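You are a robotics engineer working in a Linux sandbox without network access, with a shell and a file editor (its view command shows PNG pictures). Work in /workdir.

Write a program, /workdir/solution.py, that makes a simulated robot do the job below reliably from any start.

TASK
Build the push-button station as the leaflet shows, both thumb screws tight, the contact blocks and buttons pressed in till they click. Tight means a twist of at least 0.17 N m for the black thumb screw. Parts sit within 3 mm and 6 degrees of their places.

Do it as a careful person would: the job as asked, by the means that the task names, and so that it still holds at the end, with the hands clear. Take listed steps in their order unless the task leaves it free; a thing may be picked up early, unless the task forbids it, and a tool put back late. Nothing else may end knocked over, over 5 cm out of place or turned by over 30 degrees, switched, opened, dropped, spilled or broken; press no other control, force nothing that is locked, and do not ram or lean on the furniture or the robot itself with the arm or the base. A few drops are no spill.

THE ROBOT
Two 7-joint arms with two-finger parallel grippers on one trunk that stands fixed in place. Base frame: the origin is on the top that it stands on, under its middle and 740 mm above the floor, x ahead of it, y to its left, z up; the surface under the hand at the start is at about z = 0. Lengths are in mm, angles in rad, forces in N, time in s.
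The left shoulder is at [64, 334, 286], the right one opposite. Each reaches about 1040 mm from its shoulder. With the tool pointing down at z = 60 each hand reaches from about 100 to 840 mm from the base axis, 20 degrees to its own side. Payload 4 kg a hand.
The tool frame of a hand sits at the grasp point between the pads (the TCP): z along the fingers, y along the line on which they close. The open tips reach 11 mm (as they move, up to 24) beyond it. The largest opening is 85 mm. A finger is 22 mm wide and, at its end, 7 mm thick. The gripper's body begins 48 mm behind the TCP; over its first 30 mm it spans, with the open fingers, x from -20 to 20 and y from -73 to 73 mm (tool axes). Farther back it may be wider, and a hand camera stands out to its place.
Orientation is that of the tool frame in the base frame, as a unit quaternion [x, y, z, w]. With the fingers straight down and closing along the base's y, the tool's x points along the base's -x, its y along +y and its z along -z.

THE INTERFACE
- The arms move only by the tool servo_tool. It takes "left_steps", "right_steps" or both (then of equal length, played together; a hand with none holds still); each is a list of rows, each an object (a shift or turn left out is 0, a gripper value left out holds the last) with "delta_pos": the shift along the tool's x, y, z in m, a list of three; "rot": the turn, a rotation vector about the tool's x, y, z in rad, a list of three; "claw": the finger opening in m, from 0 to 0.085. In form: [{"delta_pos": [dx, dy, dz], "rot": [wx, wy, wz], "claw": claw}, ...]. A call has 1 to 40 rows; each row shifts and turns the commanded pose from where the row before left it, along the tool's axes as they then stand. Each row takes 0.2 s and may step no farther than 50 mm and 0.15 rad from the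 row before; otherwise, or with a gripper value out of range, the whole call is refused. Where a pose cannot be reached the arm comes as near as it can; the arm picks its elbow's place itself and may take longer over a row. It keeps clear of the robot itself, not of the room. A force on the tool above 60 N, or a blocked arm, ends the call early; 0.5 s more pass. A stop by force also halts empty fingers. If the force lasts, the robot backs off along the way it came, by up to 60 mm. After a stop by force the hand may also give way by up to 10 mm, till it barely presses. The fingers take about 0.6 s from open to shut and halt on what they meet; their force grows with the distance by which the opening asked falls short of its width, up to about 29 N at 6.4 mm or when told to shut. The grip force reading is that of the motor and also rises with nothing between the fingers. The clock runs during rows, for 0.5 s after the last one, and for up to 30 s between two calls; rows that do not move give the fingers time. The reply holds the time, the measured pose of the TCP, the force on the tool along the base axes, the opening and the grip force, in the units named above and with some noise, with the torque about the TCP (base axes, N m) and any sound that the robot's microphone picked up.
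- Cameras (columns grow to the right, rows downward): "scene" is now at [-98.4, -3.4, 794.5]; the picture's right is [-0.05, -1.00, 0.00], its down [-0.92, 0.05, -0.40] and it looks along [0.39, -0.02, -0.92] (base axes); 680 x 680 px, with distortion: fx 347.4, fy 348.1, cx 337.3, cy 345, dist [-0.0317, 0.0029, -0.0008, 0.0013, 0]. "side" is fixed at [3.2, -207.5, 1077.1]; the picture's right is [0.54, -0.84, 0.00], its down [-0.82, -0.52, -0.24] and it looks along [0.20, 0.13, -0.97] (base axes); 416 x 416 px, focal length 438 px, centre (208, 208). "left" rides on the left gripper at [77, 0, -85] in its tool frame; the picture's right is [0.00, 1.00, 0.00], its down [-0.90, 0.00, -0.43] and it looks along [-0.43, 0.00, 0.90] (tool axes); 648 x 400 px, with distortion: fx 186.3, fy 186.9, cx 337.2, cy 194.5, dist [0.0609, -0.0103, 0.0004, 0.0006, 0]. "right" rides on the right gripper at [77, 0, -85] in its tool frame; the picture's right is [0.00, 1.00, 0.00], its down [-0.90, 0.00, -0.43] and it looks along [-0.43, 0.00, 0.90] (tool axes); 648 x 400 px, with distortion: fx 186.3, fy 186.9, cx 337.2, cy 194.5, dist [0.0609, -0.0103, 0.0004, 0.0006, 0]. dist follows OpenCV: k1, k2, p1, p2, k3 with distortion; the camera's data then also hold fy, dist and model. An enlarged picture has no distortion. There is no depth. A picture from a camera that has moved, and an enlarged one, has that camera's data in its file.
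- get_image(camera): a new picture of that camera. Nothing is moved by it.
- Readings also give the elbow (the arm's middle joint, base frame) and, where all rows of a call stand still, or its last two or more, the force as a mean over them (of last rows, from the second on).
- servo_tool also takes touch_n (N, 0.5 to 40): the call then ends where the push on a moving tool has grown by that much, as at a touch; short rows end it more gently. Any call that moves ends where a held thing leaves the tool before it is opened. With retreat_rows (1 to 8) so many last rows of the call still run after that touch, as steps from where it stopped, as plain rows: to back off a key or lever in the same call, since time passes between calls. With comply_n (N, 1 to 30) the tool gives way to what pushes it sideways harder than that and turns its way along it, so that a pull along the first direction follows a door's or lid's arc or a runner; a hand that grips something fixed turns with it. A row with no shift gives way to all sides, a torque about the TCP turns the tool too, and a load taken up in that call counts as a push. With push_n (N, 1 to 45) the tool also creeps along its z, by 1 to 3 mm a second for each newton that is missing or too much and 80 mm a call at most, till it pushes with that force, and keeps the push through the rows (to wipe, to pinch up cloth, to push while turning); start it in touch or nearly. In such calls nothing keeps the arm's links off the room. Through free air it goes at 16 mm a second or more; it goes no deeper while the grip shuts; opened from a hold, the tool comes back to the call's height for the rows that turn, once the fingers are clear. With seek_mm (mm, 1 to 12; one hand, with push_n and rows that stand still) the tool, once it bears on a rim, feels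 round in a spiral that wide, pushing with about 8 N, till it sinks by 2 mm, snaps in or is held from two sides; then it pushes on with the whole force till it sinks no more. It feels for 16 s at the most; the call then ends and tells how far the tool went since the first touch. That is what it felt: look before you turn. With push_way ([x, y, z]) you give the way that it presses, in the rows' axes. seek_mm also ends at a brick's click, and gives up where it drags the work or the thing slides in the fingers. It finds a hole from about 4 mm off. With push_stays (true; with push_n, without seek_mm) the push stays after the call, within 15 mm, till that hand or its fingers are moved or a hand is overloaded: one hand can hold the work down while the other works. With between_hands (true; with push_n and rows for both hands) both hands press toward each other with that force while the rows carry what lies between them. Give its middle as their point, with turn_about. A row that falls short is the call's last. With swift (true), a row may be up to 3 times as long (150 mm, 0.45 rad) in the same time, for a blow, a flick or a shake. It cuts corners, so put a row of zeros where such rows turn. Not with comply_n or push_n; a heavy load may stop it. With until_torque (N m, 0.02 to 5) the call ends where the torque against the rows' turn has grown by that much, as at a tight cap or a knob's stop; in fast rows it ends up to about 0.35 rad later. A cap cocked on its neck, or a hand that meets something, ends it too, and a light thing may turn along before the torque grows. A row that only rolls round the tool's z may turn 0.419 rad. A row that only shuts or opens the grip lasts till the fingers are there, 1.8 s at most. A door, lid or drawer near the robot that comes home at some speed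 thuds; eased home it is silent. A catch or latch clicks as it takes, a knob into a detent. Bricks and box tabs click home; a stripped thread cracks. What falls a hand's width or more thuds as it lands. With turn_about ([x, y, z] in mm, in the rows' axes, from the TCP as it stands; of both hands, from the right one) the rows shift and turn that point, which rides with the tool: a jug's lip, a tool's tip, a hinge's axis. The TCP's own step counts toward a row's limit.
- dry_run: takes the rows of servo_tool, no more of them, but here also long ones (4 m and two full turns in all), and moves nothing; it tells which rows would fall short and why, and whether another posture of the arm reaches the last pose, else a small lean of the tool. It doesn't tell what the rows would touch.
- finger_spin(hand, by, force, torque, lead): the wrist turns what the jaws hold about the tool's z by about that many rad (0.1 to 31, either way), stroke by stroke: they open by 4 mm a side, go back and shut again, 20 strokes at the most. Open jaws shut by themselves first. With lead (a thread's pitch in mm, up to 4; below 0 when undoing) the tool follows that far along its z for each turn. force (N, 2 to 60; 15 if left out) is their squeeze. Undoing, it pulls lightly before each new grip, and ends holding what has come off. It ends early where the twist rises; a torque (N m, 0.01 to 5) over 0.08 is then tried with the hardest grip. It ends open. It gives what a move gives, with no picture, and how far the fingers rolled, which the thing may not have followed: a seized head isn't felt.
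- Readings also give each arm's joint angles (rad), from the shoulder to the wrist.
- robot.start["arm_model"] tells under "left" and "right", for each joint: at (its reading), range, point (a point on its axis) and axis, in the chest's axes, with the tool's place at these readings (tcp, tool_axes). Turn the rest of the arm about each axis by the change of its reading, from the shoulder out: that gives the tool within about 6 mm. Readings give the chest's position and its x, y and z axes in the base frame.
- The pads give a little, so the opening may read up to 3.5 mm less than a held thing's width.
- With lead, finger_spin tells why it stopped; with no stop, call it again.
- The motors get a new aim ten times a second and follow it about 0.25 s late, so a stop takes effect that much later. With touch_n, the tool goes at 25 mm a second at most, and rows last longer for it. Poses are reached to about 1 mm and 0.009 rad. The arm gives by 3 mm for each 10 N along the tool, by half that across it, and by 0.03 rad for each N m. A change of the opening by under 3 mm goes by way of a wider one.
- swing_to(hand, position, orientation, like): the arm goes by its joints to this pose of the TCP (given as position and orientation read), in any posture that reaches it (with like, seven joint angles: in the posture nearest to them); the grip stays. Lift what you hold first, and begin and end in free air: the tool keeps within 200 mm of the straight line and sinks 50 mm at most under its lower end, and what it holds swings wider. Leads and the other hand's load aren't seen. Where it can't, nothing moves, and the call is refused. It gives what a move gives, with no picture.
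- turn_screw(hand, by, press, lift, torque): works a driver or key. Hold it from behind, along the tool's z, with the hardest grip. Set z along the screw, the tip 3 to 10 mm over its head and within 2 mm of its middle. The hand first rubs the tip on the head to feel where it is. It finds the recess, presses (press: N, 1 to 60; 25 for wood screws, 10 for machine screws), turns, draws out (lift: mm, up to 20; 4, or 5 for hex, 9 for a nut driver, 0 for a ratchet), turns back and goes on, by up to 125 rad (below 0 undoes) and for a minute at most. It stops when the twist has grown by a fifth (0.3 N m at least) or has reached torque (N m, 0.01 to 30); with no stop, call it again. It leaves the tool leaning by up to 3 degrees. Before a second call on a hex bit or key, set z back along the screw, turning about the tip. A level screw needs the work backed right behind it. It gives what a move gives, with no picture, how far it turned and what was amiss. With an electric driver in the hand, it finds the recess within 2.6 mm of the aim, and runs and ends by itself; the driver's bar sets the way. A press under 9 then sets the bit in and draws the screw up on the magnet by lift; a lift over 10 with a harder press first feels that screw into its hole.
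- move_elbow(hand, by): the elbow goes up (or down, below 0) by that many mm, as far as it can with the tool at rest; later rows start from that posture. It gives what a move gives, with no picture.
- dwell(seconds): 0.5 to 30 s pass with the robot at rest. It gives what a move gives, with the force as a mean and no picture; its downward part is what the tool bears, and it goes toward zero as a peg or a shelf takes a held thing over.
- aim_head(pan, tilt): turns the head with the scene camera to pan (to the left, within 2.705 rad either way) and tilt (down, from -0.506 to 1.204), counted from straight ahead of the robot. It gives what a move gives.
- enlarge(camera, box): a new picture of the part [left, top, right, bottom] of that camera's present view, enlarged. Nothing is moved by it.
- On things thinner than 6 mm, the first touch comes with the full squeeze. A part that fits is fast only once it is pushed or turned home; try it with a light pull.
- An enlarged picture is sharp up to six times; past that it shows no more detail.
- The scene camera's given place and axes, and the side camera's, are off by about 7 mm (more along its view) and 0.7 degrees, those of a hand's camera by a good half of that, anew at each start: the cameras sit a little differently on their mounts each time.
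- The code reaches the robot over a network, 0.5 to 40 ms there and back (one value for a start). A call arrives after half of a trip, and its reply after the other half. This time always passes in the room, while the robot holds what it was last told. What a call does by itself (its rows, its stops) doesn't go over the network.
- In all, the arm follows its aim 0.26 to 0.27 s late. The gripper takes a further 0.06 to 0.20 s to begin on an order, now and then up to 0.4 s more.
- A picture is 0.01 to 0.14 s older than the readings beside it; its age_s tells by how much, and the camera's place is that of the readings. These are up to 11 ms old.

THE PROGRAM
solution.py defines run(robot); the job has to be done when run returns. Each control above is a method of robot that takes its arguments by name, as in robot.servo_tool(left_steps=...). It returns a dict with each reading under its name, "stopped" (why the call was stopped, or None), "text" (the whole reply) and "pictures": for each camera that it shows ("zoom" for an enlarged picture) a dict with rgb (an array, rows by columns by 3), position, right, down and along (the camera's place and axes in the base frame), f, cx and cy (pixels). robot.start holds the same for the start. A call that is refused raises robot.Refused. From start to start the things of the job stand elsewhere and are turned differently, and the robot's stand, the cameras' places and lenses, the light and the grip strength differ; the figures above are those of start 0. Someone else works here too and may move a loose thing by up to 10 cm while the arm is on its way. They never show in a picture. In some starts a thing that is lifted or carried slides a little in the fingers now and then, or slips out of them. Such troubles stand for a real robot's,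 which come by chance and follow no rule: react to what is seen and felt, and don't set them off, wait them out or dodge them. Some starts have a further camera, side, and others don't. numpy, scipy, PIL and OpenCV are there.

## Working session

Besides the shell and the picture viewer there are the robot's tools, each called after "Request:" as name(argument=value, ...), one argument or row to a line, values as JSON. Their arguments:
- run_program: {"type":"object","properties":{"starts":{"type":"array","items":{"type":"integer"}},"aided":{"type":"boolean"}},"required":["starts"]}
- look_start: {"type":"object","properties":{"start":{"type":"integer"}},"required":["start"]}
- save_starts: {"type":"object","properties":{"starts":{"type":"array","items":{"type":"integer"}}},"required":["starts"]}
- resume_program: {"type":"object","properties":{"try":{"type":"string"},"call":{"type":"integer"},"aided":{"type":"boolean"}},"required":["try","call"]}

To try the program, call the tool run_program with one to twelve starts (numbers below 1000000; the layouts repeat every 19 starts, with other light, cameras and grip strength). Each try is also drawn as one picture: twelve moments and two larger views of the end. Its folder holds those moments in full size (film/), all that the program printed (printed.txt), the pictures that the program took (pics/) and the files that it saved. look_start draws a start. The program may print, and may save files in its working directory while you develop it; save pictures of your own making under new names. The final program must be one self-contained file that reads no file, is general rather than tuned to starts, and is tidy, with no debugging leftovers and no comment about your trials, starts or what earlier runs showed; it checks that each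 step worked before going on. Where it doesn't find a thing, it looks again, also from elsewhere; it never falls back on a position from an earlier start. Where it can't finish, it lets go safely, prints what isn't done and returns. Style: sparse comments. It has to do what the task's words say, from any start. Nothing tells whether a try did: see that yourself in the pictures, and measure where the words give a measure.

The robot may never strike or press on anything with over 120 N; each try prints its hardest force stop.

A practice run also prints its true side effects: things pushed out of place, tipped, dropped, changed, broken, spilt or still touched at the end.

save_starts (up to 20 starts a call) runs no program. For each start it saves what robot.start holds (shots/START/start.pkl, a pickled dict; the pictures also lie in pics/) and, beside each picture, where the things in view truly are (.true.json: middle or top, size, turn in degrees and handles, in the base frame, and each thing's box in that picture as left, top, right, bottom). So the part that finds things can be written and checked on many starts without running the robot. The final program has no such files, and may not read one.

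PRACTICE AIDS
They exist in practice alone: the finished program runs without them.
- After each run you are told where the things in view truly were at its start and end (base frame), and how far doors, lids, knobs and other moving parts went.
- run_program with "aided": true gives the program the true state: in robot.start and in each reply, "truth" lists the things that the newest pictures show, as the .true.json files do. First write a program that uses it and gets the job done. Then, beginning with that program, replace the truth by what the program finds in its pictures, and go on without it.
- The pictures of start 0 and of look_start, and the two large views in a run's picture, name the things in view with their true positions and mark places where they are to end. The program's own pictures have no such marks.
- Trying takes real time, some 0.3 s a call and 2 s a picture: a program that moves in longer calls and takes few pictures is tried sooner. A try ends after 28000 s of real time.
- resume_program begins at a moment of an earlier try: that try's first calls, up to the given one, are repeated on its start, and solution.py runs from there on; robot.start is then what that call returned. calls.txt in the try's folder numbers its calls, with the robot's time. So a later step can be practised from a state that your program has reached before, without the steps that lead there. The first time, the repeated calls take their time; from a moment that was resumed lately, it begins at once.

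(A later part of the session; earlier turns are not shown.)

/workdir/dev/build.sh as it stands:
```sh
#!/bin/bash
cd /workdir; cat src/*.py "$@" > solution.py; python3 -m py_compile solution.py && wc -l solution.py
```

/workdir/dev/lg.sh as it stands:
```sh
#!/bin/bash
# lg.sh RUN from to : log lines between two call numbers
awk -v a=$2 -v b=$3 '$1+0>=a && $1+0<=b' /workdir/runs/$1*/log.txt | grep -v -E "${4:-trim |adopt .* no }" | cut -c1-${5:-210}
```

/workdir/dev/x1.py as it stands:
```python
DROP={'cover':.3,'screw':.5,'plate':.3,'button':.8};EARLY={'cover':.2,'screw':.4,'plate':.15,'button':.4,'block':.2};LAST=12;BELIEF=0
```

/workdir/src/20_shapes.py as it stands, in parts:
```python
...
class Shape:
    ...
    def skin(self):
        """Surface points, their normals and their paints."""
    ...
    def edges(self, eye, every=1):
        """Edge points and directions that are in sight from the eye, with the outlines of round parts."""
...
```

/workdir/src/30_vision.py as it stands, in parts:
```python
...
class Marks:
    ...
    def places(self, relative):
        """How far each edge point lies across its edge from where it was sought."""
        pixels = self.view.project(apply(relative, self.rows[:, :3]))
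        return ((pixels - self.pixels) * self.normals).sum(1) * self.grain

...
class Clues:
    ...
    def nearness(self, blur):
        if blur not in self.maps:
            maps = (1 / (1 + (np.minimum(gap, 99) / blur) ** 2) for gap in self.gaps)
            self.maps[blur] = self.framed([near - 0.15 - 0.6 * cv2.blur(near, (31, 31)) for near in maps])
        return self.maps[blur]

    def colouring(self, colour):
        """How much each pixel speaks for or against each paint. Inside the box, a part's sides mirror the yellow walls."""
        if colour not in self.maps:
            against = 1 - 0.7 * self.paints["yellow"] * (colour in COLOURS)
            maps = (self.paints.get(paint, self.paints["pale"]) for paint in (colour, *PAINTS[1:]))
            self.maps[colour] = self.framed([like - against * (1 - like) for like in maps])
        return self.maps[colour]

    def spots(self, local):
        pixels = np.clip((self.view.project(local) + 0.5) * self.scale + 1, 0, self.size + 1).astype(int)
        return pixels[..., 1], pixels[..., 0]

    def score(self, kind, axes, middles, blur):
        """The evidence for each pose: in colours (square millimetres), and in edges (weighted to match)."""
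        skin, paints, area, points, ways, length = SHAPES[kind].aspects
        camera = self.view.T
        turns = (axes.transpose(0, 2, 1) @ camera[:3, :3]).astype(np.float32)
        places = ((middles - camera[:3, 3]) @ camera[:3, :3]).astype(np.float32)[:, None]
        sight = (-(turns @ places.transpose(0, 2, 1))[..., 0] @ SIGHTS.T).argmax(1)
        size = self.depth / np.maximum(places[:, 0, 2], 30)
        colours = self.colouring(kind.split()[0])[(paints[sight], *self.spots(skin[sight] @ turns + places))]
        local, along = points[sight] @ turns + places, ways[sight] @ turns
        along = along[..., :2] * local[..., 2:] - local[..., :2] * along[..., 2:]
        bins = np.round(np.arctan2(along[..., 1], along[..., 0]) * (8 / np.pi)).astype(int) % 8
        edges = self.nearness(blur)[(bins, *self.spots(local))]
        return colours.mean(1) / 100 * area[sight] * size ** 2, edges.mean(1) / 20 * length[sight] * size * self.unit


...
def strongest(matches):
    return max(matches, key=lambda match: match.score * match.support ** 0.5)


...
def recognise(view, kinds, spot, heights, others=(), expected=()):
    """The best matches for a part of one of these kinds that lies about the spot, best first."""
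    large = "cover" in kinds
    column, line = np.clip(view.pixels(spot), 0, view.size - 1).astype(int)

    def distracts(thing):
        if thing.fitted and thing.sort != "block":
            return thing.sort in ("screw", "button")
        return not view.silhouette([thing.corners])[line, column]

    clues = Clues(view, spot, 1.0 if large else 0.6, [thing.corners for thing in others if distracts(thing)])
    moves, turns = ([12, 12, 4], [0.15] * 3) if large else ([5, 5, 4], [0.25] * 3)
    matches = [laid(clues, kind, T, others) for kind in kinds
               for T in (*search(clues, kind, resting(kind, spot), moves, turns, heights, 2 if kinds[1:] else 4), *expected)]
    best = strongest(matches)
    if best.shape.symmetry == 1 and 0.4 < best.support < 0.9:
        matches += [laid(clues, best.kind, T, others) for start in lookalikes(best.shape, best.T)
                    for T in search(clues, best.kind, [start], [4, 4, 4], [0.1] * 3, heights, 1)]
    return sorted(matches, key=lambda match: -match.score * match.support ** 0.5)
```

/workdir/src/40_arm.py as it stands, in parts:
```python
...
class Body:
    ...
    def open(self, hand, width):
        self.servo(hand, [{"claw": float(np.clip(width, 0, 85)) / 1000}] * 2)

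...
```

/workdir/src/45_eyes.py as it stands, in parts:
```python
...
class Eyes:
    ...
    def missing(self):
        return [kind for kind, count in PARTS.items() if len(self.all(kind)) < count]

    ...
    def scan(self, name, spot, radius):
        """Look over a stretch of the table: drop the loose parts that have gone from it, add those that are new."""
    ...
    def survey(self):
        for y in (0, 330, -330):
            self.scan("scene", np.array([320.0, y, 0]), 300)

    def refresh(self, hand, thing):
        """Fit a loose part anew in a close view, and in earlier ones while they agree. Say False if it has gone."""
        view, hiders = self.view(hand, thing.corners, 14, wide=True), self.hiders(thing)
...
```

View /workdir/dev/out.png

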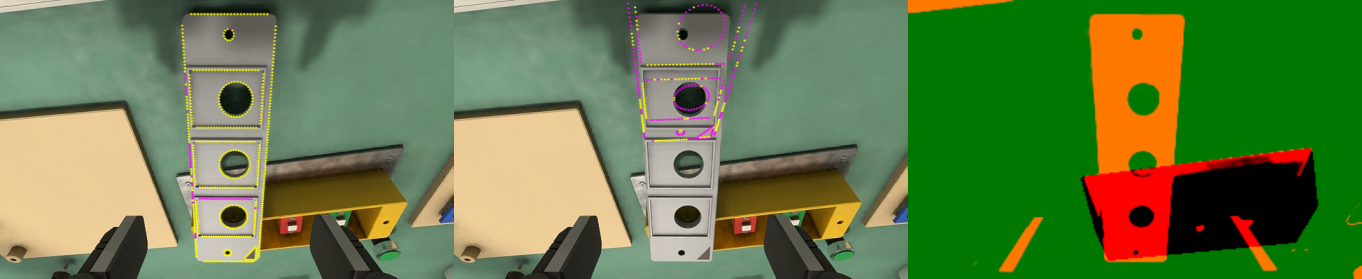

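```bash
cd /workdir; python3 - <<'E'
def sub(p,a,b):
    s=open(p).read();assert s.count(a)==1,(p,a,s.count(a));open(p,'w').write(s.replace(a,b))
sub('src/30_vision.py','''        size = self.depth / np.maximum(places[:, 0, 2], 30)
        colours = self.colouring(kind.split()[0])[(paints[sight], *self.spots(skin[sight] @ turns + places))]
''','''        local = skin[sight] @ turns + places
        colours = self.colouring(kind.split()[0])[(paints[sight], *self.spots(local))] * self.enlargement(local) ** 2
''')
sub('src/30_vision.py','''        edges = self.nearness(blur)[(bins, *self.spots(local))]
        return colours.mean(1) / 100 * area[sight] * size ** 2, edges.mean(1) / 20 * length[sight] * size * self.unit
''','''        edges = self.nearness(blur)[(bins, *self.spots(local))] * self.enlargement(local)
        return colours.mean(1) / 100 * area[sight], edges.mean(1) / 20 * length[sight] * self.unit
''')
sub('src/30_vision.py','''    def score(self, kind, axes, middles, blur):''','''    def enlargement(self, local):
        return np.float32(self.depth) / np.maximum(local[..., 2], 30)

    def score(self, kind, axes, middles, blur):''')
sub('src/30_vision.py','''    best = strongest(matches)
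    if best.shape.symmetry == 1 and 0.4 < best.support < 0.9:''','''    best = strongest([match for match in matches if match.support > 0.4] or matches)
    if best.shape.symmetry == 1 and 0.4 < best.support < 0.9:''')
E
python3 dev/t19.py & python3 dev/t12.py 028_start209 028_start198 2>&1 | tail -22 | cut -c1-200; wait
```

```text
prior [381.4   64.87  31.7 ] t19.8 y173.7
114 ['[372.99  56.66  30.63] y-7 t20 s0.81 6565', '[369.41  57.    32.77] y172 t19 s0.53 4122'] 3.1
114 ['[372.99  56.66  30.63] y-7 t20 s0.81 6565', '[369.41  57.    32.77] y172 t19 s0.53 4122'] 5.2
119 ['[385.55  62.69  30.63] y-6 t20 s0.90 8683', '[386.98  62.96  34.5 ] y30 t159 s0.70 7186'] 2.3
119 ['[385.55  62.69  30.63] y-6 t20 s0.90 8683', '[386.98  62.96  34.5 ] y30 t159 s0.70 7186'] 4.4
120 ['[385.76  62.51  31.13] y-6 t19 s0.90 13221', '[385.76  62.52  31.07] y-6 t19 s0.87 12831'] 0.5
120 ['[385.76  62.51  31.13] y-6 t19 s0.90 13221', '[385.76  62.52  31.07] y-6 t19 s0.87 12831'] 0.9
[385.53  62.7   30.58] 0.9017713 8645.7421875 6182.588 6188.9243 (0, 76) ['box', 'leaflet', 'green block', 'green block', 'red block']
028_start209 adopt scene v27 TAKEN screw [221.5 314.1  26. ] t0 s0.87 c379 sc722 => True ('screw', array([225.67, 318.22,  16.  ]), 0)
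028_start209 adopt scene v87 no cover [424.9  33.9  37.1] t23 s0.47 c7102 sc4362 => True ('cover', array([417.96,  31.79,  39.98]), 19)
028_start209 adopt scene v89 TAKEN cover [461.8  45.9  25.4] t14 s0.54 c6290 sc4665 => True ('cover', array([418.53,  31.5 ,  36.87]), 17)
028_start209 refresh v93 True cover [466.2  46.2  21.7] t16 s0.52 c6370 sc4849 moved [ 4.5  0.3 -3.6] t => True ('cover', array([422.7 ,  32.5 ,  36.52]), 20)
028_start209 adopt scene v186 TAKEN green plate [ 286.1 -290.6   21.7] t9 s0.81 c534 sc1295 => True ('green plate', array([ 284.69, -289.49,   24.63]), 9)
028_start209 refresh v307 True green button [355.1   1.   58.3] t162 s0.65 c230 sc369 moved [ 1.4 -6.2  => False ('green button', array([353.71,   7.19,  58.17]), 180)
028_start209 refresh v316 True green button [353.9   3.6  62.7] t177 s0.89 c210 sc447 moved [-1.2  2.6  => False ('green button', array([355.1 ,   0.96,  58.34]), 162)
028_start209 refresh v318 True green button [354.1   4.5  64.5] t170 s0.51 c246 sc274 moved [ 0.1 -1.5  => False ('green button', array([353.9 ,   3.6 ,  62.71]), 177)
028_start198 adopt scene v47 TAKEN green block [313.5 438.5  16.6] t0 s0.94 c1075 sc2044 => True ('green block', array([311.82, 436.73,  19.88]), 0)
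028_start198 refresh v169 True red plate [ 329.  -226.    17.4] t9 s0.92 c727 sc1582 moved [ 4.5 -1.2 - => True ('red plate', array([ 329.02, -226.03,   18.75]), 17)
028_start198 refresh v229 True green button [320.7  85.6  57.1] t180 s0.88 c460 sc660 moved [ 1.7  1.1  => False ('green button', array([319.07,  84.49,  60.01]), 180)
028_start198 refresh v231 True green button [315.6  83.7  51.7] t180 s0.75 c234 sc300 moved [-5.2 -1.8  => False ('green button', array([320.72,  85.55,  57.09]), 180)
166 12 103.60918283462524
```

```bash
cd /workdir; dev/lg.sh 030_start195 308 445 'trim |station v' 170 | head -50; echo; dev/lg.sh 030_start192 122 160 'adopt .* no |scan |station v' 190 | head -24
```

```text
 310    506 SABOTAGE left screw [-7.7 19.8 44.4]
 312    507 said servo_tool heard: thud, thud
 313    510 TROUBLE dropped on purpose [61.4, 0.0]
 313    510 == recover
 315    512 == hunt 
 317    516 scan scene v93 [320.   0.   0.] gone [] missing ['screw']
 318    516 scan scene v94 [320. 330.   0.] gone [] missing ['screw']
 319    516 scan scene v95 [ 320. -330.    0.] gone [] missing ['screw']
 328    525 search_station screw v102 ['red block [388.3 392.5  18.2] t88 s0.95 c1255 sc1901']
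 331    541 scan left v103 [190. 430.   0.] gone [] missing ['screw']
 336    552 adopt right v105 no green block [  73.3 -367.6   23.5] t23 s0.55 c79 sc97
 337    552 adopt right v106 no red block [ 279.2 -308.2   30.3] t157 s0.58 c-248 sc47
 337    552 scan right v104 [ 190. -430.    0.] gone [] missing ['screw']
 342    569 adopt left v108 no cover [577.3 251.5  21.9] t13 s0.45 c7400 sc4040
 342    569 scan left v107 [400. 400.   0.] gone [] missing ['screw']
 347    587 adopt right v110 no screw [ 327.7 -337.6   16.8] t67 s0.15 c-65 sc-18
 348    587 adopt right v111 no green button [ 364.2 -280.    31.7] t141 s0.40 c-199 sc77
 348    587 scan right v109 [ 400. -400.    0.] gone [] missing ['screw']
 353    606 adopt left v113 no red block [347.1 153.4  21.6] t83 s0.12 c-218 sc-32
 353    606 scan left v112 [450.   0.   0.] gone [] missing ['screw']
 357    612 adopt left v115 no green block [253.9 175.6  20.1] t143 s0.02 c-550 sc-12
 357    612 scan left v114 [180.   0.   0.] gone [] missing ['screw']
 361    630 scan right v116 [320. 200.   0.] gone [] missing ['screw']
 366    645 adopt left v118 no green button [ 363.2 -279.8   31.1] t27 s0.40 c-407 sc-4
 366    645 scan left v117 [ 320. -200.    0.] gone [] missing ['screw']
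 371    659 scan left v119 [320. 620.   0.] gone [] missing ['screw']
 375    663 adopt left v121 no screw [442.7 299.5  11.9] t64 s0.17 c-145 sc-30
 375    663 scan left v120 [560. 350.   0.] gone [] missing ['screw']
 380    680 adopt right v123 no green button [ 385.9 -308.2   30.6] t112 s0.32 c-355 sc-6
 381    680 adopt right v124 no green button [ 364.6 -278.1   32.8] t141 s0.35 c-111 sc84
 381    680 scan right v122 [ 560. -350.    0.] gone [] missing ['screw']
 381    680 == review
 386    699 seat v126 cover s0.99 [-0.1 -0.1 46.6] t0.3 y0.0
 386    699 == begin left screw try 2
 386    699 == hunt 
 388    707 scan scene v127 [320.   0.   0.] gone [] missing ['screw']
 389    707 scan scene v128 [320. 330.   0.] gone [] missing ['screw']
 390    707 scan scene v129 [ 320. -330.    0.] gone [] missing ['screw']
 399    716 search_station screw v136 ['red block [388.3 392.5  18.2] t88 s0.95 c1255 sc1901']
 402    731 scan left v137 [190. 430.   0.] gone [] missing ['screw']
 407    742 adopt right v139 no green block [  70.1 -366.    19.4] t83 s0.45 c139 sc133
 408    742 adopt right v140 no green button [ 279.2 -306.1   27.1] t109 s0.41 c-137 sc37
 408    742 scan right v138 [ 190. -430.    0.] gone [] missing ['screw']
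 413    758 adopt left v142 no cover [576.4 251.8  23.1] t12 s0.43 c7492 sc3847
 413    758 scan left v141 [400. 400.   0.] gone [] missing ['screw']
 418    775 adopt right v144 no screw [ 316.5 -344.    25.9] t71 s0.14 c-94 sc-27
 419    775 adopt right v145 no screw [ 365.5 -274.    27.8] t39 s0.52 c-187 sc43
 419    775 scan right v143 [ 400. -400.    0.] gone [] missing ['screw']
 424    794 adopt left v147 no green block [351.9 163.9  27.1] t116 s0.10 c-460 sc-55
 424    794 scan left v146 [450.   0.   0.] gone [] missing ['screw']

 122    219 == begin right green block try 2
 122    219 PLAN green block right cost 4.2/1.5 w37.5+22 lean nan slant 0 aside at [64.7 62.2 13.3] 5.8s
 127    238 refresh v52 True green block [65.6 61.3 11.5] t89 s0.90 c951 sc1391 moved [ 0.9 -1.  -1.9] t89 n1
 127    238 PLAN green block right cost 3.7/0.4 w37.3+22 lean nan slant 0 aside at [65.6 61.3 11.5] 3.3s
 128    238 == take 
 132    244 confirm v53 True s0.93 moved [-0.3 -0.1 -0.5]
 136    249 trim 2 from [0.  0.2 1.7] to [0.12 0.2  0.6 ] 0.11deg
 140    253 in_hand v54 False change [0. 0. 0.] [0. 0. 0.] vs nominal [-0.2  0.   0.6] [-0.   0.1 -0. ] ['0.22/189', '0.34/328'] w 33.7
 140    253 TROUBLE the green block sits strangely in the fingers [85.3, 33.7]
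 140    253 == recover
 143    256 == lay_aside 
 149    266 touch left 9.4 [ 98.3 166.8  14.4] t89.3 y-96.9 F [ 0.8 -0.3  0.1]
 154    270 refresh v57 True green block [398.8  77.3  11. ] t90 s0.94 c466 sc1095 moved [-1.7  2.3 -3.6] t90 n1
 154    270 == hunt 
 158    276 == review
```

```bash
cd /workdir; python3 - <<'E'
import cv2,numpy as np,glob
f=sorted(glob.glob('/workdir/runs/030_start195/pics/*zoom*.png'))
a=np.hstack([cv2.resize(cv2.imread(f[i]),(450,450)) for i in (93,94,95)])
b=np.hstack([cv2.resize(cv2.imread(f[i]),(450,278)) for i in (98,114,125)])
cv2.imwrite('/workdir/dev/out.png',np.vstack([a,b]))
E
```

```text
(no output)
```

View /workdir/dev/out.png

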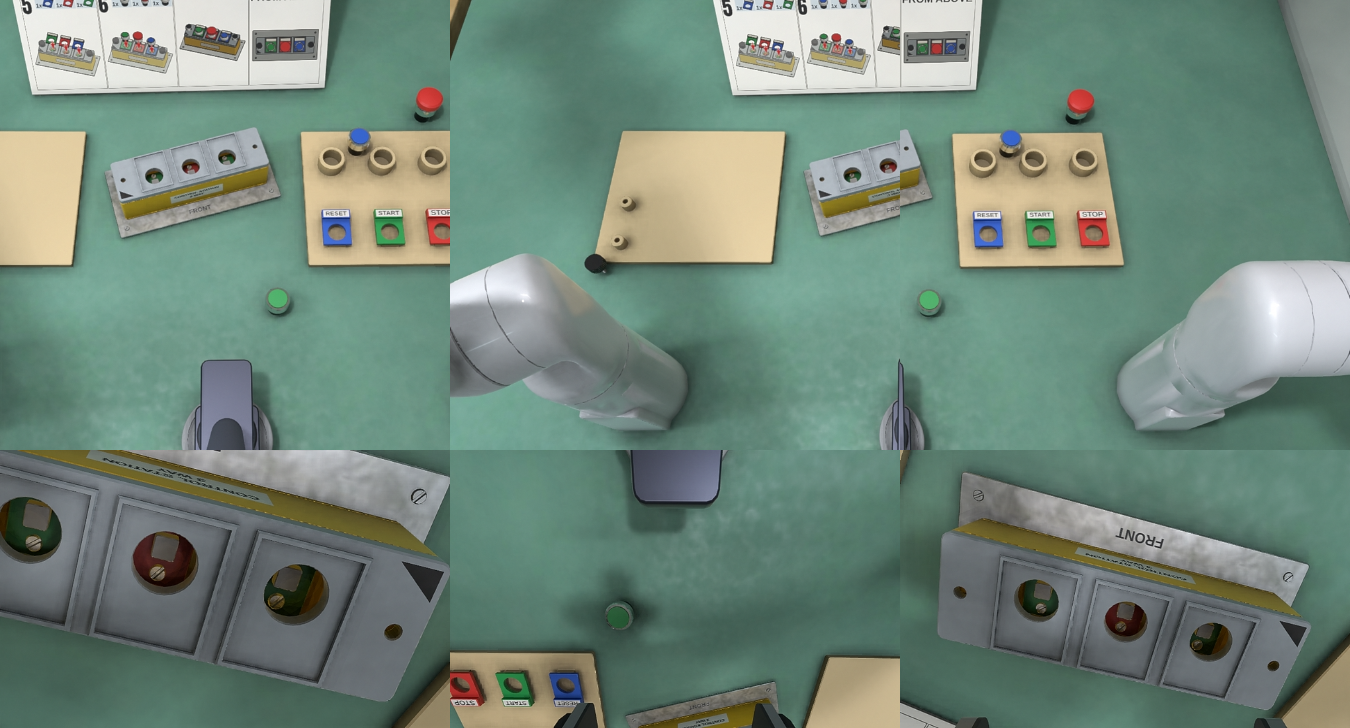

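```bash
cd /workdir; python3 - <<'E'
def sub(p,a,b):
    s=open(p).read();assert s.count(a)==1,(p,a,s.count(a));open(p,'w').write(s.replace(a,b))
sub('src/45_eyes.py','''        for y in (0, 330, -330):
            self.scan("scene", np.array([320.0, y, 0]), 300)
''','''        for y in (0, 330, -330):
            self.scan("scene", np.array([320.0, y, 0]), 300)
        for y in (400, -400) if self.missing() else ():
            self.scan("scene", np.array([450.0, y, 0]), 450)
''')
E
rm -rf runs/030*/.link runs/00[0-8]_* runs/01[0-35-9]_* ; dev/build.sh dev/spy.py dev/x1.py dev/sab.py
```

```text
2570 solution.py
```

Request:
run_program(
  starts=[190,192,199,201],
)

```text
start 190: the program ran to its end; ended at 2256 s after 1084 calls; force stops 0; side effects: pb screw on the floor; picture: runs/031_start190/film.png
truly, at the start (base frame, mm): station box middle [361.0, -79.0, 25.0], turned 95.0 degrees; station cover middle [156.0, 236.0, 7.0], turned -95.0 degrees; green legend plate middle [254.0, -321.0, 22.0], turned -89.0 degrees; red legend plate middle [255.0, -389.0, 22.0], turned -89.0 degrees; blue legend plate middle [253.0, -253.0, 22.0], turned -89.0 degrees; green contact block middle [220.0, 126.0, 27.0], turned -166.0 degrees; red contact block middle [197.0, -100.0, 17.0], turned 75.0 degrees; green contact block middle [437.0, 70.0, 17.0], turned -1.0 degrees; black thumb screw middle [222.0, 313.0, 26.0], turned 139.0 degrees; black thumb screw middle [233.0, 75.0, 16.0], turned 99.0 degrees; green push button middle [150.0, -216.0, 17.0], turned -134.0 degrees; red push button middle [400.0, -421.0, 35.0], turned -84.0 degrees; blue push button middle [314.0, -373.0, 27.0], turned -135.0 degrees; button station leaflet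 middle [584.0, 15.0, 133.0], turned -84.0 degrees; button board middle [307.0, -320.0, 16.0], turned -89.0 degrees; contact board middle [319.0, 200.0, 13.0], turned -90.0 degrees
truly, at the end (base frame, mm): station box middle [361.0, -79.0, 25.0], turned 94.0 degrees; station cover middle [361.0, -79.0, 53.0], turned 94.0 degrees; green legend plate middle [254.0, -321.0, 22.0], turned -89.0 degrees; red legend plate middle [255.0, -389.0, 22.0], turned -89.0 degrees; blue legend plate middle [253.0, -253.0, 22.0], turned -89.0 degrees; green contact block middle [369.0, -127.0, 25.0], turned 95.0 degrees; red contact block middle [366.0, -79.0, 25.0], turned 94.0 degrees; green contact block middle [362.0, -31.0, 25.0], turned -86.0 degrees; black thumb screw middle [-1073.0, 1130.0, -728.0], turned -40.0 degrees; black thumb screw middle [367.0, -166.0, 60.0], turned 64.0 degrees; green push button middle [150.0, -216.0, 17.0], turned -134.0 degrees; red push button middle [400.0, -421.0, 35.0], turned -84.0 degrees; blue push button middle [314.0, -373.0, 27.0], turned -135.0 degrees
69 ['left green block'] _sab3: Trouble("the green block doesn't lie as it did")
162 ['right green block'] _sab3: Trouble('dropped on purpose, early')
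246 ['middle red block'] _sab3: Trouble('dropped on purpose, early')
373 ['cover'] _sab3: Trouble('dropped on purpose')
465 ['left screw'] _sab3: Trouble('dropped on purpose')
575 ['right screw'] _sab3: Trouble('dropped on purpose, early')
720 ['right screw'] _sab3: Trouble('no screw can be found')
864 ['right screw'] _sab3: Trouble('no screw can be found')
1008 ['right screw'] _sab3: Trouble('no screw can be found')
Not done: right screw, left green plate, middle red plate, right blue plate, left green button, right blue button, middle red button

start 192: the program ran to its end; ended at 2114 s after 996 calls; force stops 0; side effects: none; picture: runs/031_start192/film.png
truly, at the start (base frame, mm): station box middle [250.0, -20.0, 25.0], turned -26.0 degrees; station cover middle [394.0, 335.0, 17.0], turned -83.0 degrees; green legend plate middle [266.0, -260.0, 22.0], turned -90.0 degrees; red legend plate middle [266.0, -328.0, 22.0], turned -90.0 degrees; blue legend plate middle [266.0, -192.0, 22.0], turned -90.0 degrees; green contact block middle [429.0, 83.0, 17.0], turned 42.0 degrees; red contact block middle [243.0, 315.0, 27.0], turned 68.0 degrees; green contact block middle [165.0, 133.0, 17.0], turned 129.0 degrees; black thumb screw middle [177.0, 359.0, 16.0], turned -29.0 degrees; black thumb screw middle [270.0, 192.0, 26.0], turned 54.0 degrees; green push button middle [416.0, -344.0, 27.0], turned 141.0 degrees; red push button middle [434.0, -103.0, 25.0], turned -16.0 degrees; blue push button middle [207.0, -399.0, 17.0], turned -176.0 degrees; button board middle [319.0, -260.0, 16.0], turned -90.0 degrees; button station leaflet middle [605.0, -119.0, 133.0], turned -87.0 degrees; contact board middle [316.0, 284.0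, 13.0], turned -89.0 degrees
truly, at the end (base frame, mm): station box middle [249.0, -21.0, 25.0], turned -25.0 degrees; station cover middle [249.0, -21.0, 53.0], turned -25.0 degrees; green legend plate middle [266.0, -260.0, 22.0], turned -90.0 degrees; red legend plate middle [266.0, -328.0, 22.0], turned -90.0 degrees; blue legend plate middle [266.0, -192.0, 22.0], turned -90.0 degrees; green contact block middle [204.0, -6.0, 25.0], turned 155.0 degrees; red contact block middle [247.0, -26.0, 25.0], turned 155.0 degrees; green contact block middle [291.0, -46.0, 25.0], turned 155.0 degrees; black thumb screw middle [170.0, 15.0, 60.0], turned -71.0 degrees; black thumb screw middle [87.0, 50.0, 16.0], turned 93.0 degrees; green push button middle [416.0, -344.0, 27.0], turned 141.0 degrees; red push button middle [434.0, -103.0, 25.0], turned -16.0 degrees; blue push button middle [207.0, -399.0, 17.0], turned -176.0 degrees
154 ['middle red block'] _sab3: Trouble("the red block doesn't lie as it did")
282 ['left screw'] _sab3: Trouble('dropped on purpose')
594 ['right screw'] _sab3: Trouble('no screw can be found')
753 ['right screw'] _sab3: Trouble('no screw can be found')
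913 ['right screw'] _sab3: Trouble('no screw can be found')
Not done: right screw, left green plate, middle red plate, right blue plate, left green button, right blue button, middle red button

start 199: the program ran to its end; ended at 3377 s after 1883 calls; force stops 0; side effects: pb button red on the floor; picture: runs/031_start199/film.png
truly, at the start (base frame, mm): station box middle [297.0, 8.0, 25.0], turned -88.0 degrees; station cover middle [422.0, 164.0, 15.0], turned 82.0 degrees; green legend plate middle [265.0, -260.0, 22.0], turned -90.0 degrees; red legend plate middle [265.0, -328.0, 22.0], turned -90.0 degrees; blue legend plate middle [265.0, -192.0, 22.0], turned -90.0 degrees; green contact block middle [179.0, 231.0, 17.0], turned -169.0 degrees; red contact block middle [198.0, 408.0, 17.0], turned 6.0 degrees; green contact block middle [392.0, 400.0, 11.0], turned 94.0 degrees; black thumb screw middle [200.0, 314.0, 16.0], turned 178.0 degrees; black thumb screw middle [153.0, 353.0, 16.0], turned 6.0 degrees; green push button middle [195.0, -125.0, 17.0], turned -13.0 degrees; red push button middle [308.0, -393.0, 25.0], turned 142.0 degrees; blue push button middle [498.0, -278.0, 17.0], turned 46.0 degrees; contact board middle [331.0, 257.0, 13.0], turned -92.0 degrees; button station leaflet middle [587.0, 25.0, 133.0], turned -91.0 degrees; button board middle [319.0, -260.0, 16.0], turned -90.0 degrees
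truly, at the end (base frame, mm): station box middle [299.0, 9.0, 25.0], turned -89.0 degrees; station cover middle [299.0, 9.0, 53.0], turned -89.0 degrees; green legend plate middle [299.0, 57.0, 63.0], turned -88.0 degrees; red legend plate middle [300.0, 9.0, 63.0], turned -89.0 degrees; blue legend plate middle [301.0, -39.0, 63.0], turned -89.0 degrees; green contact block middle [292.0, 57.0, 25.0], turned -88.0 degrees; red contact block middle [294.0, 9.0, 25.0], turned -89.0 degrees; green contact block middle [295.0, -39.0, 25.0], turned -89.0 degrees; black thumb screw middle [300.0, -78.0, 60.0], turned 12.0 degrees; black thumb screw middle [297.0, 96.0, 60.0], turned 45.0 degrees; green push button middle [292.0, 57.0, 60.0], turned -44.0 degrees; red push button middle [-631.0, -212.0, -724.0], turned -160.0 degrees; blue push button middle [295.0, -39.0, 60.0], turned 1.0 degrees
176 ['middle red block'] _sab3: Trouble('dropped on purpose, early')
304 ['middle red block'] _sab3: Trouble('the red block has left the fingers')
345 ['middle red block'] _sab3: Trouble('the red block sits strangely in the fingers')
425 ['cover'] _sab3: Trouble('the left arm was stopped: stopped (left hand): the held thing left the tool; the commanded pose is now the measured one')
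495 ['left screw'] _sab3: Trouble('dropped on purpose, early')
633 ['right screw'] _sab3: Trouble('dropped on purpose')
953 ['left green button'] _sab3: Trouble('dropped on purpose')
1100 ['right blue button'] _sab3: Trouble('dropped on purpose, early')
1216 ['middle red button'] _sab3: Trouble('dropped on purpose')
1366 ['middle red button'] _sab3: Trouble('there is no way to take the red button')
1516 ['middle red button'] _sab3: Trouble('there is no way to take the red button')
1550 ['middle red plate'] _sab3: Trouble("the left hand isn't where it should be")
1571 ['middle red plate'] _sab3: Trouble("the left hand isn't where it should be")
1697 ['middle red button'] _sab3: Trouble('no red button can be found')
1818 ['middle red button'] _sab3: Trouble('no red button can be found')
Not done: middle red button

start 201: the program ran to its end; ended at 2302 s after 1327 calls; force stops 0; side effects: none; picture: runs/031_start201/film.png
truly, at the start (base frame, mm): station box middle [304.0, -10.0, 25.0], turned -90.0 degrees; station cover middle [423.0, 291.0, 16.0], turned 95.0 degrees; green legend plate middle [262.0, -270.0, 22.0], turned -92.0 degrees; red legend plate middle [259.0, -338.0, 22.0], turned -92.0 degrees; blue legend plate middle [265.0, -202.0, 22.0], turned -92.0 degrees; green contact block middle [200.0, 5.0, 17.0], turned -83.0 degrees; red contact block middle [202.0, 294.0, 22.0], turned 115.0 degrees; green contact block middle [162.0, 123.0, 17.0], turned 30.0 degrees; black thumb screw middle [223.0, 111.0, 16.0], turned -157.0 degrees; black thumb screw middle [200.0, 395.0, 16.0], turned 12.0 degrees; green push button middle [386.0, -61.0, 17.0], turned 86.0 degrees; red push button middle [232.0, -395.0, 25.0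], turned 143.0 degrees; blue push button middle [446.0, 6.0, 17.0], turned -56.0 degrees; button station leaflet middle [600.0, -1.0, 133.0], turned -86.0 degrees; button board middle [316.0, -272.0, 16.0], turned -92.0 degrees; contact board middle [319.0, 250.0, 13.0], turned -90.0 degrees
truly, at the end (base frame, mm): station box middle [301.0, -11.0, 25.0], turned -92.0 degrees; station cover middle [301.0, -11.0, 53.0], turned -92.0 degrees; green legend plate middle [304.0, 37.0, 63.0], turned -92.0 degrees; red legend plate middle [200.0, -24.0, 3.0], turned -31.0 degrees; blue legend plate middle [265.0, -202.0, 22.0], turned -92.0 degrees; green contact block middle [294.0, -59.0, 25.0], turned 88.0 degrees; red contact block middle [296.0, -11.0, 25.0], turned 88.0 degrees; green contact block middle [297.0, 37.0, 25.0], turned 88.0 degrees; black thumb screw middle [304.0, 76.0, 60.0], turned 161.0 degrees; black thumb screw middle [298.0, -98.0, 60.0], turned -111.0 degrees; green push button middle [386.0, -61.0, 17.0], turned 86.0 degrees; red push button middle [232.0, -395.0, 25.0], turned 143.0 degrees; blue push button middle [446.0, 6.0, 17.0], turned -56.0 degrees
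80 ['left green block'] _sab3: Trouble('dropped on purpose, early')
266 ['middle red block'] _sab3: Trouble('dropped on purpose, early')
525 ['right screw'] _sab3: Trouble('dropped on purpose')
644 ['left green plate'] _sab3: Trouble('dropped on purpose')
704 ['left green plate'] _sab3: Trouble('the right hand was stopped: stopped in row 3 (right hand): the held thing left the tool; the commanded pose is now the measured one')
786 ['middle red plate'] _sab3: Trouble('the left hand was stopped: stopped in row 3 (left hand): the held thing left the tool; the commanded pose is now the measured one')
866 ['middle red plate'] _sab3: Trouble('the red plate has left the fingers')
915 ['middle red plate'] _sab3: Trouble('the left hand was stopped: stopped in row 4 (left hand): the held thing left the tool; the commanded pose is now the measured one')
963 ['middle red plate'] _sab3: Trouble('the fingers missed the red plate')
1001 ['middle red plate'] _sab3: Trouble('the fingers missed the red plate')
1042 ['middle red plate'] _sab3: Trouble('the fingers missed the red plate')
1085 ['middle red plate'] _sab3: Trouble('the fingers missed the red plate')
1129 ['middle red plate'] _sab3: Trouble('the fingers missed the red plate')
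1164 ['middle red plate'] _sab3: Trouble('the fingers missed the red plate')
1201 ['middle red plate'] _sab3: Trouble('the fingers missed the red plate')
1243 ['middle red plate'] _sab3: Trouble('the fingers missed the red plate')
1284 ['middle red plate'] _sab3: Trouble('the fingers missed the red plate')
1315 ['middle red plate'] _sab3: Trouble('the left hand was stopped: stopped in row 3 (left hand): the held thing left the tool; the commanded pose is now the measured one')
Not done: middle red plate, right blue plate, left green button, right blue button, middle red button
```

```bash
cd /workdir; dev/lg.sh 031_start201 644 1005 'trim |adopt .* no |scan |station v|seat |== (hunt|review|recover|end)' 185 | cut -c1-185 | head -75
```

```text
 644   1339 TROUBLE dropped on purpose [0.0, 34.5]
 649   1345 adopt scene v161 TAKEN green plate [401.1  67.6   4.4] t173 s0.95 c1087 sc1722
 654   1355 == begin left green plate try 2
 654   1355 PLAN green plate left cost 6.9/0.7 w35.8+22 lean -180 slant 7 pass at [401.1  67.6   4.4] 2.1s
 658   1361 refresh v166 True green plate [402.3  67.5   3.3] t173 s0.97 c1250 sc1939 moved [ 1.2 -0.1 -1.1] t173 n1
 659   1361 refresh v167 True blue button [445.9   5.7  17.2] t0 s0.94 c471 sc1536 moved [ 0.2 -0.4 -0. ] t0 n1
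 659   1361 PLAN green plate left cost 7.6/0.7 w35.8+22 lean 165 slant 8 pass at [402.3  67.5   3.3] 2.9s
 663   1369 refresh v169 True green plate [402.5  67.6   3.6] t171 s0.98 c1237 sc1854 moved [ 0.  -0.1  0.6] t171 n2
 664   1369 refresh v170 True blue button [445.9   5.9  17.2] t0 s0.90 c479 sc1392 moved [0.  0.2 0. ] t0 n1
 664   1369 PLAN green plate left cost 6.6/0.1 w35.8+14 lean 165 slant 6 pass at [402.4  67.4   3.9] 1.9s
 665   1369 == take 
 669   1375 confirm v171 True s0.98 moved [ 0.1  0.3 -0.3]
 679   1386 in_hand v172 True change [-0.1 -0.1  0.3] [-0.2 -0.6  0.2] vs nominal [-0.2 -0.1 -0.1] [-0.2 -0.6  0.2] ['0.86/1364', '0.88/1401'] w 36.1
 679   1386 == hand_over 
 686   1401 in_hand v173 True change [-0.1 -0.1  0.2] [ 0.1 -0.1  0.2] vs nominal [-0.4 -0.2  0.2] [-0.1 -0.7  0.4] ['0.99/1056', '0.99/1100'] w 36.1
 699   1416 in_hand v174 True change [-0.4  0.   0.4] [ 0.3  0.3 -0.1] vs nominal [-1.1  0.   0.6] [ 0.3  0.4 -0.1] ['0.92/786', '0.97/879'] w 12.0
 699   1416 == deliver  left green plate
 704   1431 said servo_tool stopped in row 3 (right hand): the held thing left the tool; the commanded pose is now the measured one
 704   1432 TROUBLE the right hand was stopped: stopped in row 3 (right hand): the held thing left the tool; the commanded pose is now the measured one [44.1, 0.0]
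 723   1452 search_station green plate v186 ['green plate [308.8  37.4  64.8] t0 s0.92 c752 sc1781']
 726   1460 == begin left green plate try 3
 726   1460 == examine 
 731   1472 refresh v189 True green plate [309.   37.8  63.8] t0 s0.98 c738 sc1765 moved [ 0.2  0.4 -1. ] t0 n1
 736   1481 refresh v191 True green plate [309.   38.2  63.3] t0 s0.95 c332 sc1135 moved [ 0.   0.4 -0.6] t0 n1
 736   1481 PLAN green plate left cost 0.2/0.0 w11.8+14 lean 0 slant 0 fit at [309.   38.2  63.3] 0.2s
 740   1485 refresh v193 True green plate [308.9  38.7  62.5] t0 s0.95 c295 sc1071 moved [-0.1  0.4 -0.8] t0 n1
 740   1485 PLAN green plate left cost 0.1/0.1 w11.8+14 lean 0 slant 0 fit at [308.9  38.7  62.5] 0.2s
 741   1485 == take 
 745   1489 confirm v194 True s0.94 moved [ 0.  0. -0.]
 754   1498 in_hand v195 True change [ 0.4 -0.2 -0.1] [ 0.7  0.8 -0.2] vs nominal [ 0.3 -0.2  1.1] [ 0.7  0.8 -0.2] ['0.89/643', '0.91/723'] w 12.1
 754   1498 == deliver  left green plate
 758   1501 in_hand v196 True change [ 0.  -0.  -0.2] [ 0.4  0.5 -0.1] vs nominal [ 0.4 -0.2  0.9] [ 1.   1.3 -0.3] ['0.89/640', '0.93/645'] w 12.1
 763   1506 push 4  [-48.6   1.9  57.5] t0.2 y0.1 F [0.  0.3 1.9] w 12.1 
 764   1508 push 4  [-48.6   1.9  57.4] t0.2 y0.1 F [0.1 0.5 3.9] w 12.1 
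 765   1510 push 1  [-48.7   1.9  57.5] t0.5 y0.1 F [0.1 0.  0.9] w 12.1 
 770   1514 == begin middle red plate try 1
 770   1514 PLAN red plate left cost 0.6/0.0 w11.8+22 lean 0 slant 0 fit at [ 259.4 -337.9   21.7] 0.1s
 774   1522 refresh v201 True red plate [ 259.2 -337.7   21.7] t0 s0.98 c483 sc1648 moved [-0.1  0.2 -0. ] t0 n1
 775   1522 refresh v202 True red button [ 232.5 -394.8   24.6] t0 s0.73 c1285 sc1653 moved [0.  0.8 0. ] t0 n1
 775   1522 PLAN red plate left cost 0.0/0.0 w11.8+22 lean 0 slant 0 fit at [ 259.2 -337.7   21.7] 0.2s
 776   1522 == take 
 780   1527 confirm v203 True s0.98 moved [ 0.1  0.1 -0. ]
 786   1533 said servo_tool stopped in row 3 (left hand): the held thing left the tool; the commanded pose is now the measured one
 786   1534 TROUBLE the left hand was stopped: stopped in row 3 (left hand): the held thing left the tool; the commanded pose is now the measured one [0.0, 85.3]
 798   1556 adopt scene v207 TAKEN red plate [ 241.8 -341.5   20.8] t17 s0.76 c752 sc1177
 802   1566 == begin middle red plate try 2
 802   1566 PLAN red plate right cost 3.9/1.1 w11.8+14 lean -7 slant 24 fit at [ 241.8 -341.5   20.8] 2.3s
 807   1580 refresh v211 True red plate [ 242.2 -340.8   19.4] t15 s0.99 c506 sc1339 moved [ 0.4  0.7 -1.4] t15 n1
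 808   1580 refresh v212 True red button [ 232.1 -394.7   24.6] t0 s0.74 c1237 sc1743 moved [-0.2  0.   0. ] t0 n2
 808   1580 PLAN red plate right cost 4.3/2.7 w11.8+6 lean -7 slant 22 fit at [ 242.2 -340.8   19.4] 0.9s
 809   1580 == take 
 813   1586 confirm v213 True s0.99 moved [ 0.   0.1 -0.2]
 822   1596 in_hand v214 True change [-0.3  0.2 -0.1] [-1.2  0.   0.1] vs nominal [-0.6  0.2 -0.1] [-1.2 -0.1  0.1] ['0.95/1061', '0.95/1042'] w 12.2
 822   1596 == deliver  middle red plate
 826   1603 in_hand v215 True change [ 0.2  0.  -0.3] [-0.3  0.2 -0. ] vs nominal [-0.4  0.2 -0.3] [-1.6  0.1  0.1] ['0.93/858', '0.94/905'] w 12.2
 835   1612 push 4  [-0.5  2.  58.1] t0.6 y-0.1 F [-0.1 -0.3  2.4] w 12.2 
 840   1616 == begin middle red plate try 3
 840   1616 == examine 
 844   1629 refresh v220 True red plate [302.6 -10.4  63.4] t0 s0.98 c873 sc1976 moved [ 0.2 -0.5  0.7] t0 n1
 849   1639 refresh v222 True red plate [302.6 -10.8  63. ] t0 s0.98 c398 sc1151 moved [ 0.  -0.4 -0.4] t0 n1
 849   1639 PLAN red plate left cost 0.2/0.0 w11.8+14 lean 0 slant 0 fit at [302.6 -10.8  63. ] 0.2s
 853   1642 refresh v224 True red plate [302.4 -10.9  63.8] t0 s0.97 c285 sc1003 moved [-0.2 -0.1  0.8] t0 n1
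 853   1642 PLAN red plate left cost 0.0/0.0 w11.8+22 lean 0 slant 0 fit at [302.4 -10.9  63.8] 0.2s
 854   1642 == take 
 858   1647 confirm v225 True s0.96 moved [ 0.1 -0.3 -0.1]
 866   1656 TROUBLE the red plate has left the fingers [0.0, 85.3]
 867   1656 said servo_tool stopped in row 1 (left hand): the held thing left the tool; the commanded pose is now the measured one
 883   1671 search_station red plate v237 ['red plate [299.8 -11.3  64.9] t4 s0.91 c936 sc1695']
 887   1680 == begin middle red plate try 4
 887   1680 == examine 
 892   1692 refresh v241 True red plate [299.4 -11.4  66. ] t0 s0.91 c517 sc1163 moved [-0.4 -0.1  1.1] t0 n1
 897   1701 refresh v243 True red plate [299.9 -10.8  64.5] t0 s0.92 c427 sc953 moved [ 0.5  0.6 -1.4] t0 n1
 897   1701 PLAN red plate left cost 0.2/0.0 w11.8+22 lean 0 slant 0 fit at [299.9 -10.8  64.5] 0.1s
 901   1705 refresh v245 True red plate [299.8 -11.1  65.3] t0 s0.92 c438 sc1024 moved [-0.1 -0.4  0.7] t0 n1
 901   1705 PLAN red plate left cost 0.0/0.0 w11.8+22 lean 0 slant 0 fit at [299.8 -11.1  65.3] 0.2s
```

```bash
cd /workdir; ls; ls src dev runs | head -100; wc -l src/*.py
```

```text
__pycache__
dev
log.txt
pics
runs
shots
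solution.py
src
src_bak1
src_bak2
src_bak3
start0
v
dev:
ba0.py
base0.py
brd.py
brd2.py
build.sh
cal.pkl
cal1.py
cal2.py
chk.py
col.pkl
col1.py
collect.py
dbg1.py
dbg2.py
dims.py
fit1.py
flip.py
grid.py
inh.py
kin0.py
leaf.py
leaflets.pkl
lg.sh
lib.py
m1.py
man1.py
mem.py
mock.py
mont.py
out.png
out1.png
prof.py
rec1.py
room.py
sab.py
side.py
side2.py
spy.py
st.py
stats.py
stop3.py
sur1.py
t1.py
t10.py
t11.py
t12.py
t13.py
t14.py
t15.py
t16.py
t17.py
t18.py
t19.py
t2.py
t3.py
t4.py
t5.py
t5b.py
t6.py
t7.py
t8.py
t9.py
tile.py
top.py
truth.py
truths.py
vw.py
x1.py
x2.py

runs:
009_start0
014_start210
014_start218
014_start219
014_start222
014_start224
014_start225
014_start227
020_start190
020_start191
020_start192
020_start193
020_start194
020_start195
021_start190
022_start191
022_start194
023_start191
023_start194
024_start196
024_start197
024_start198
024_start199
024_start200
024_start201
024_start202
025_start203
025_start204
    81 src/10_geometry.py
   285 src/20_shapes.py
   391 src/30_vision.py
   453 src/40_arm.py
   350 src/42_plans.py
   353 src/45_eyes.py
   487 src/50_job.py
  2400 total
```

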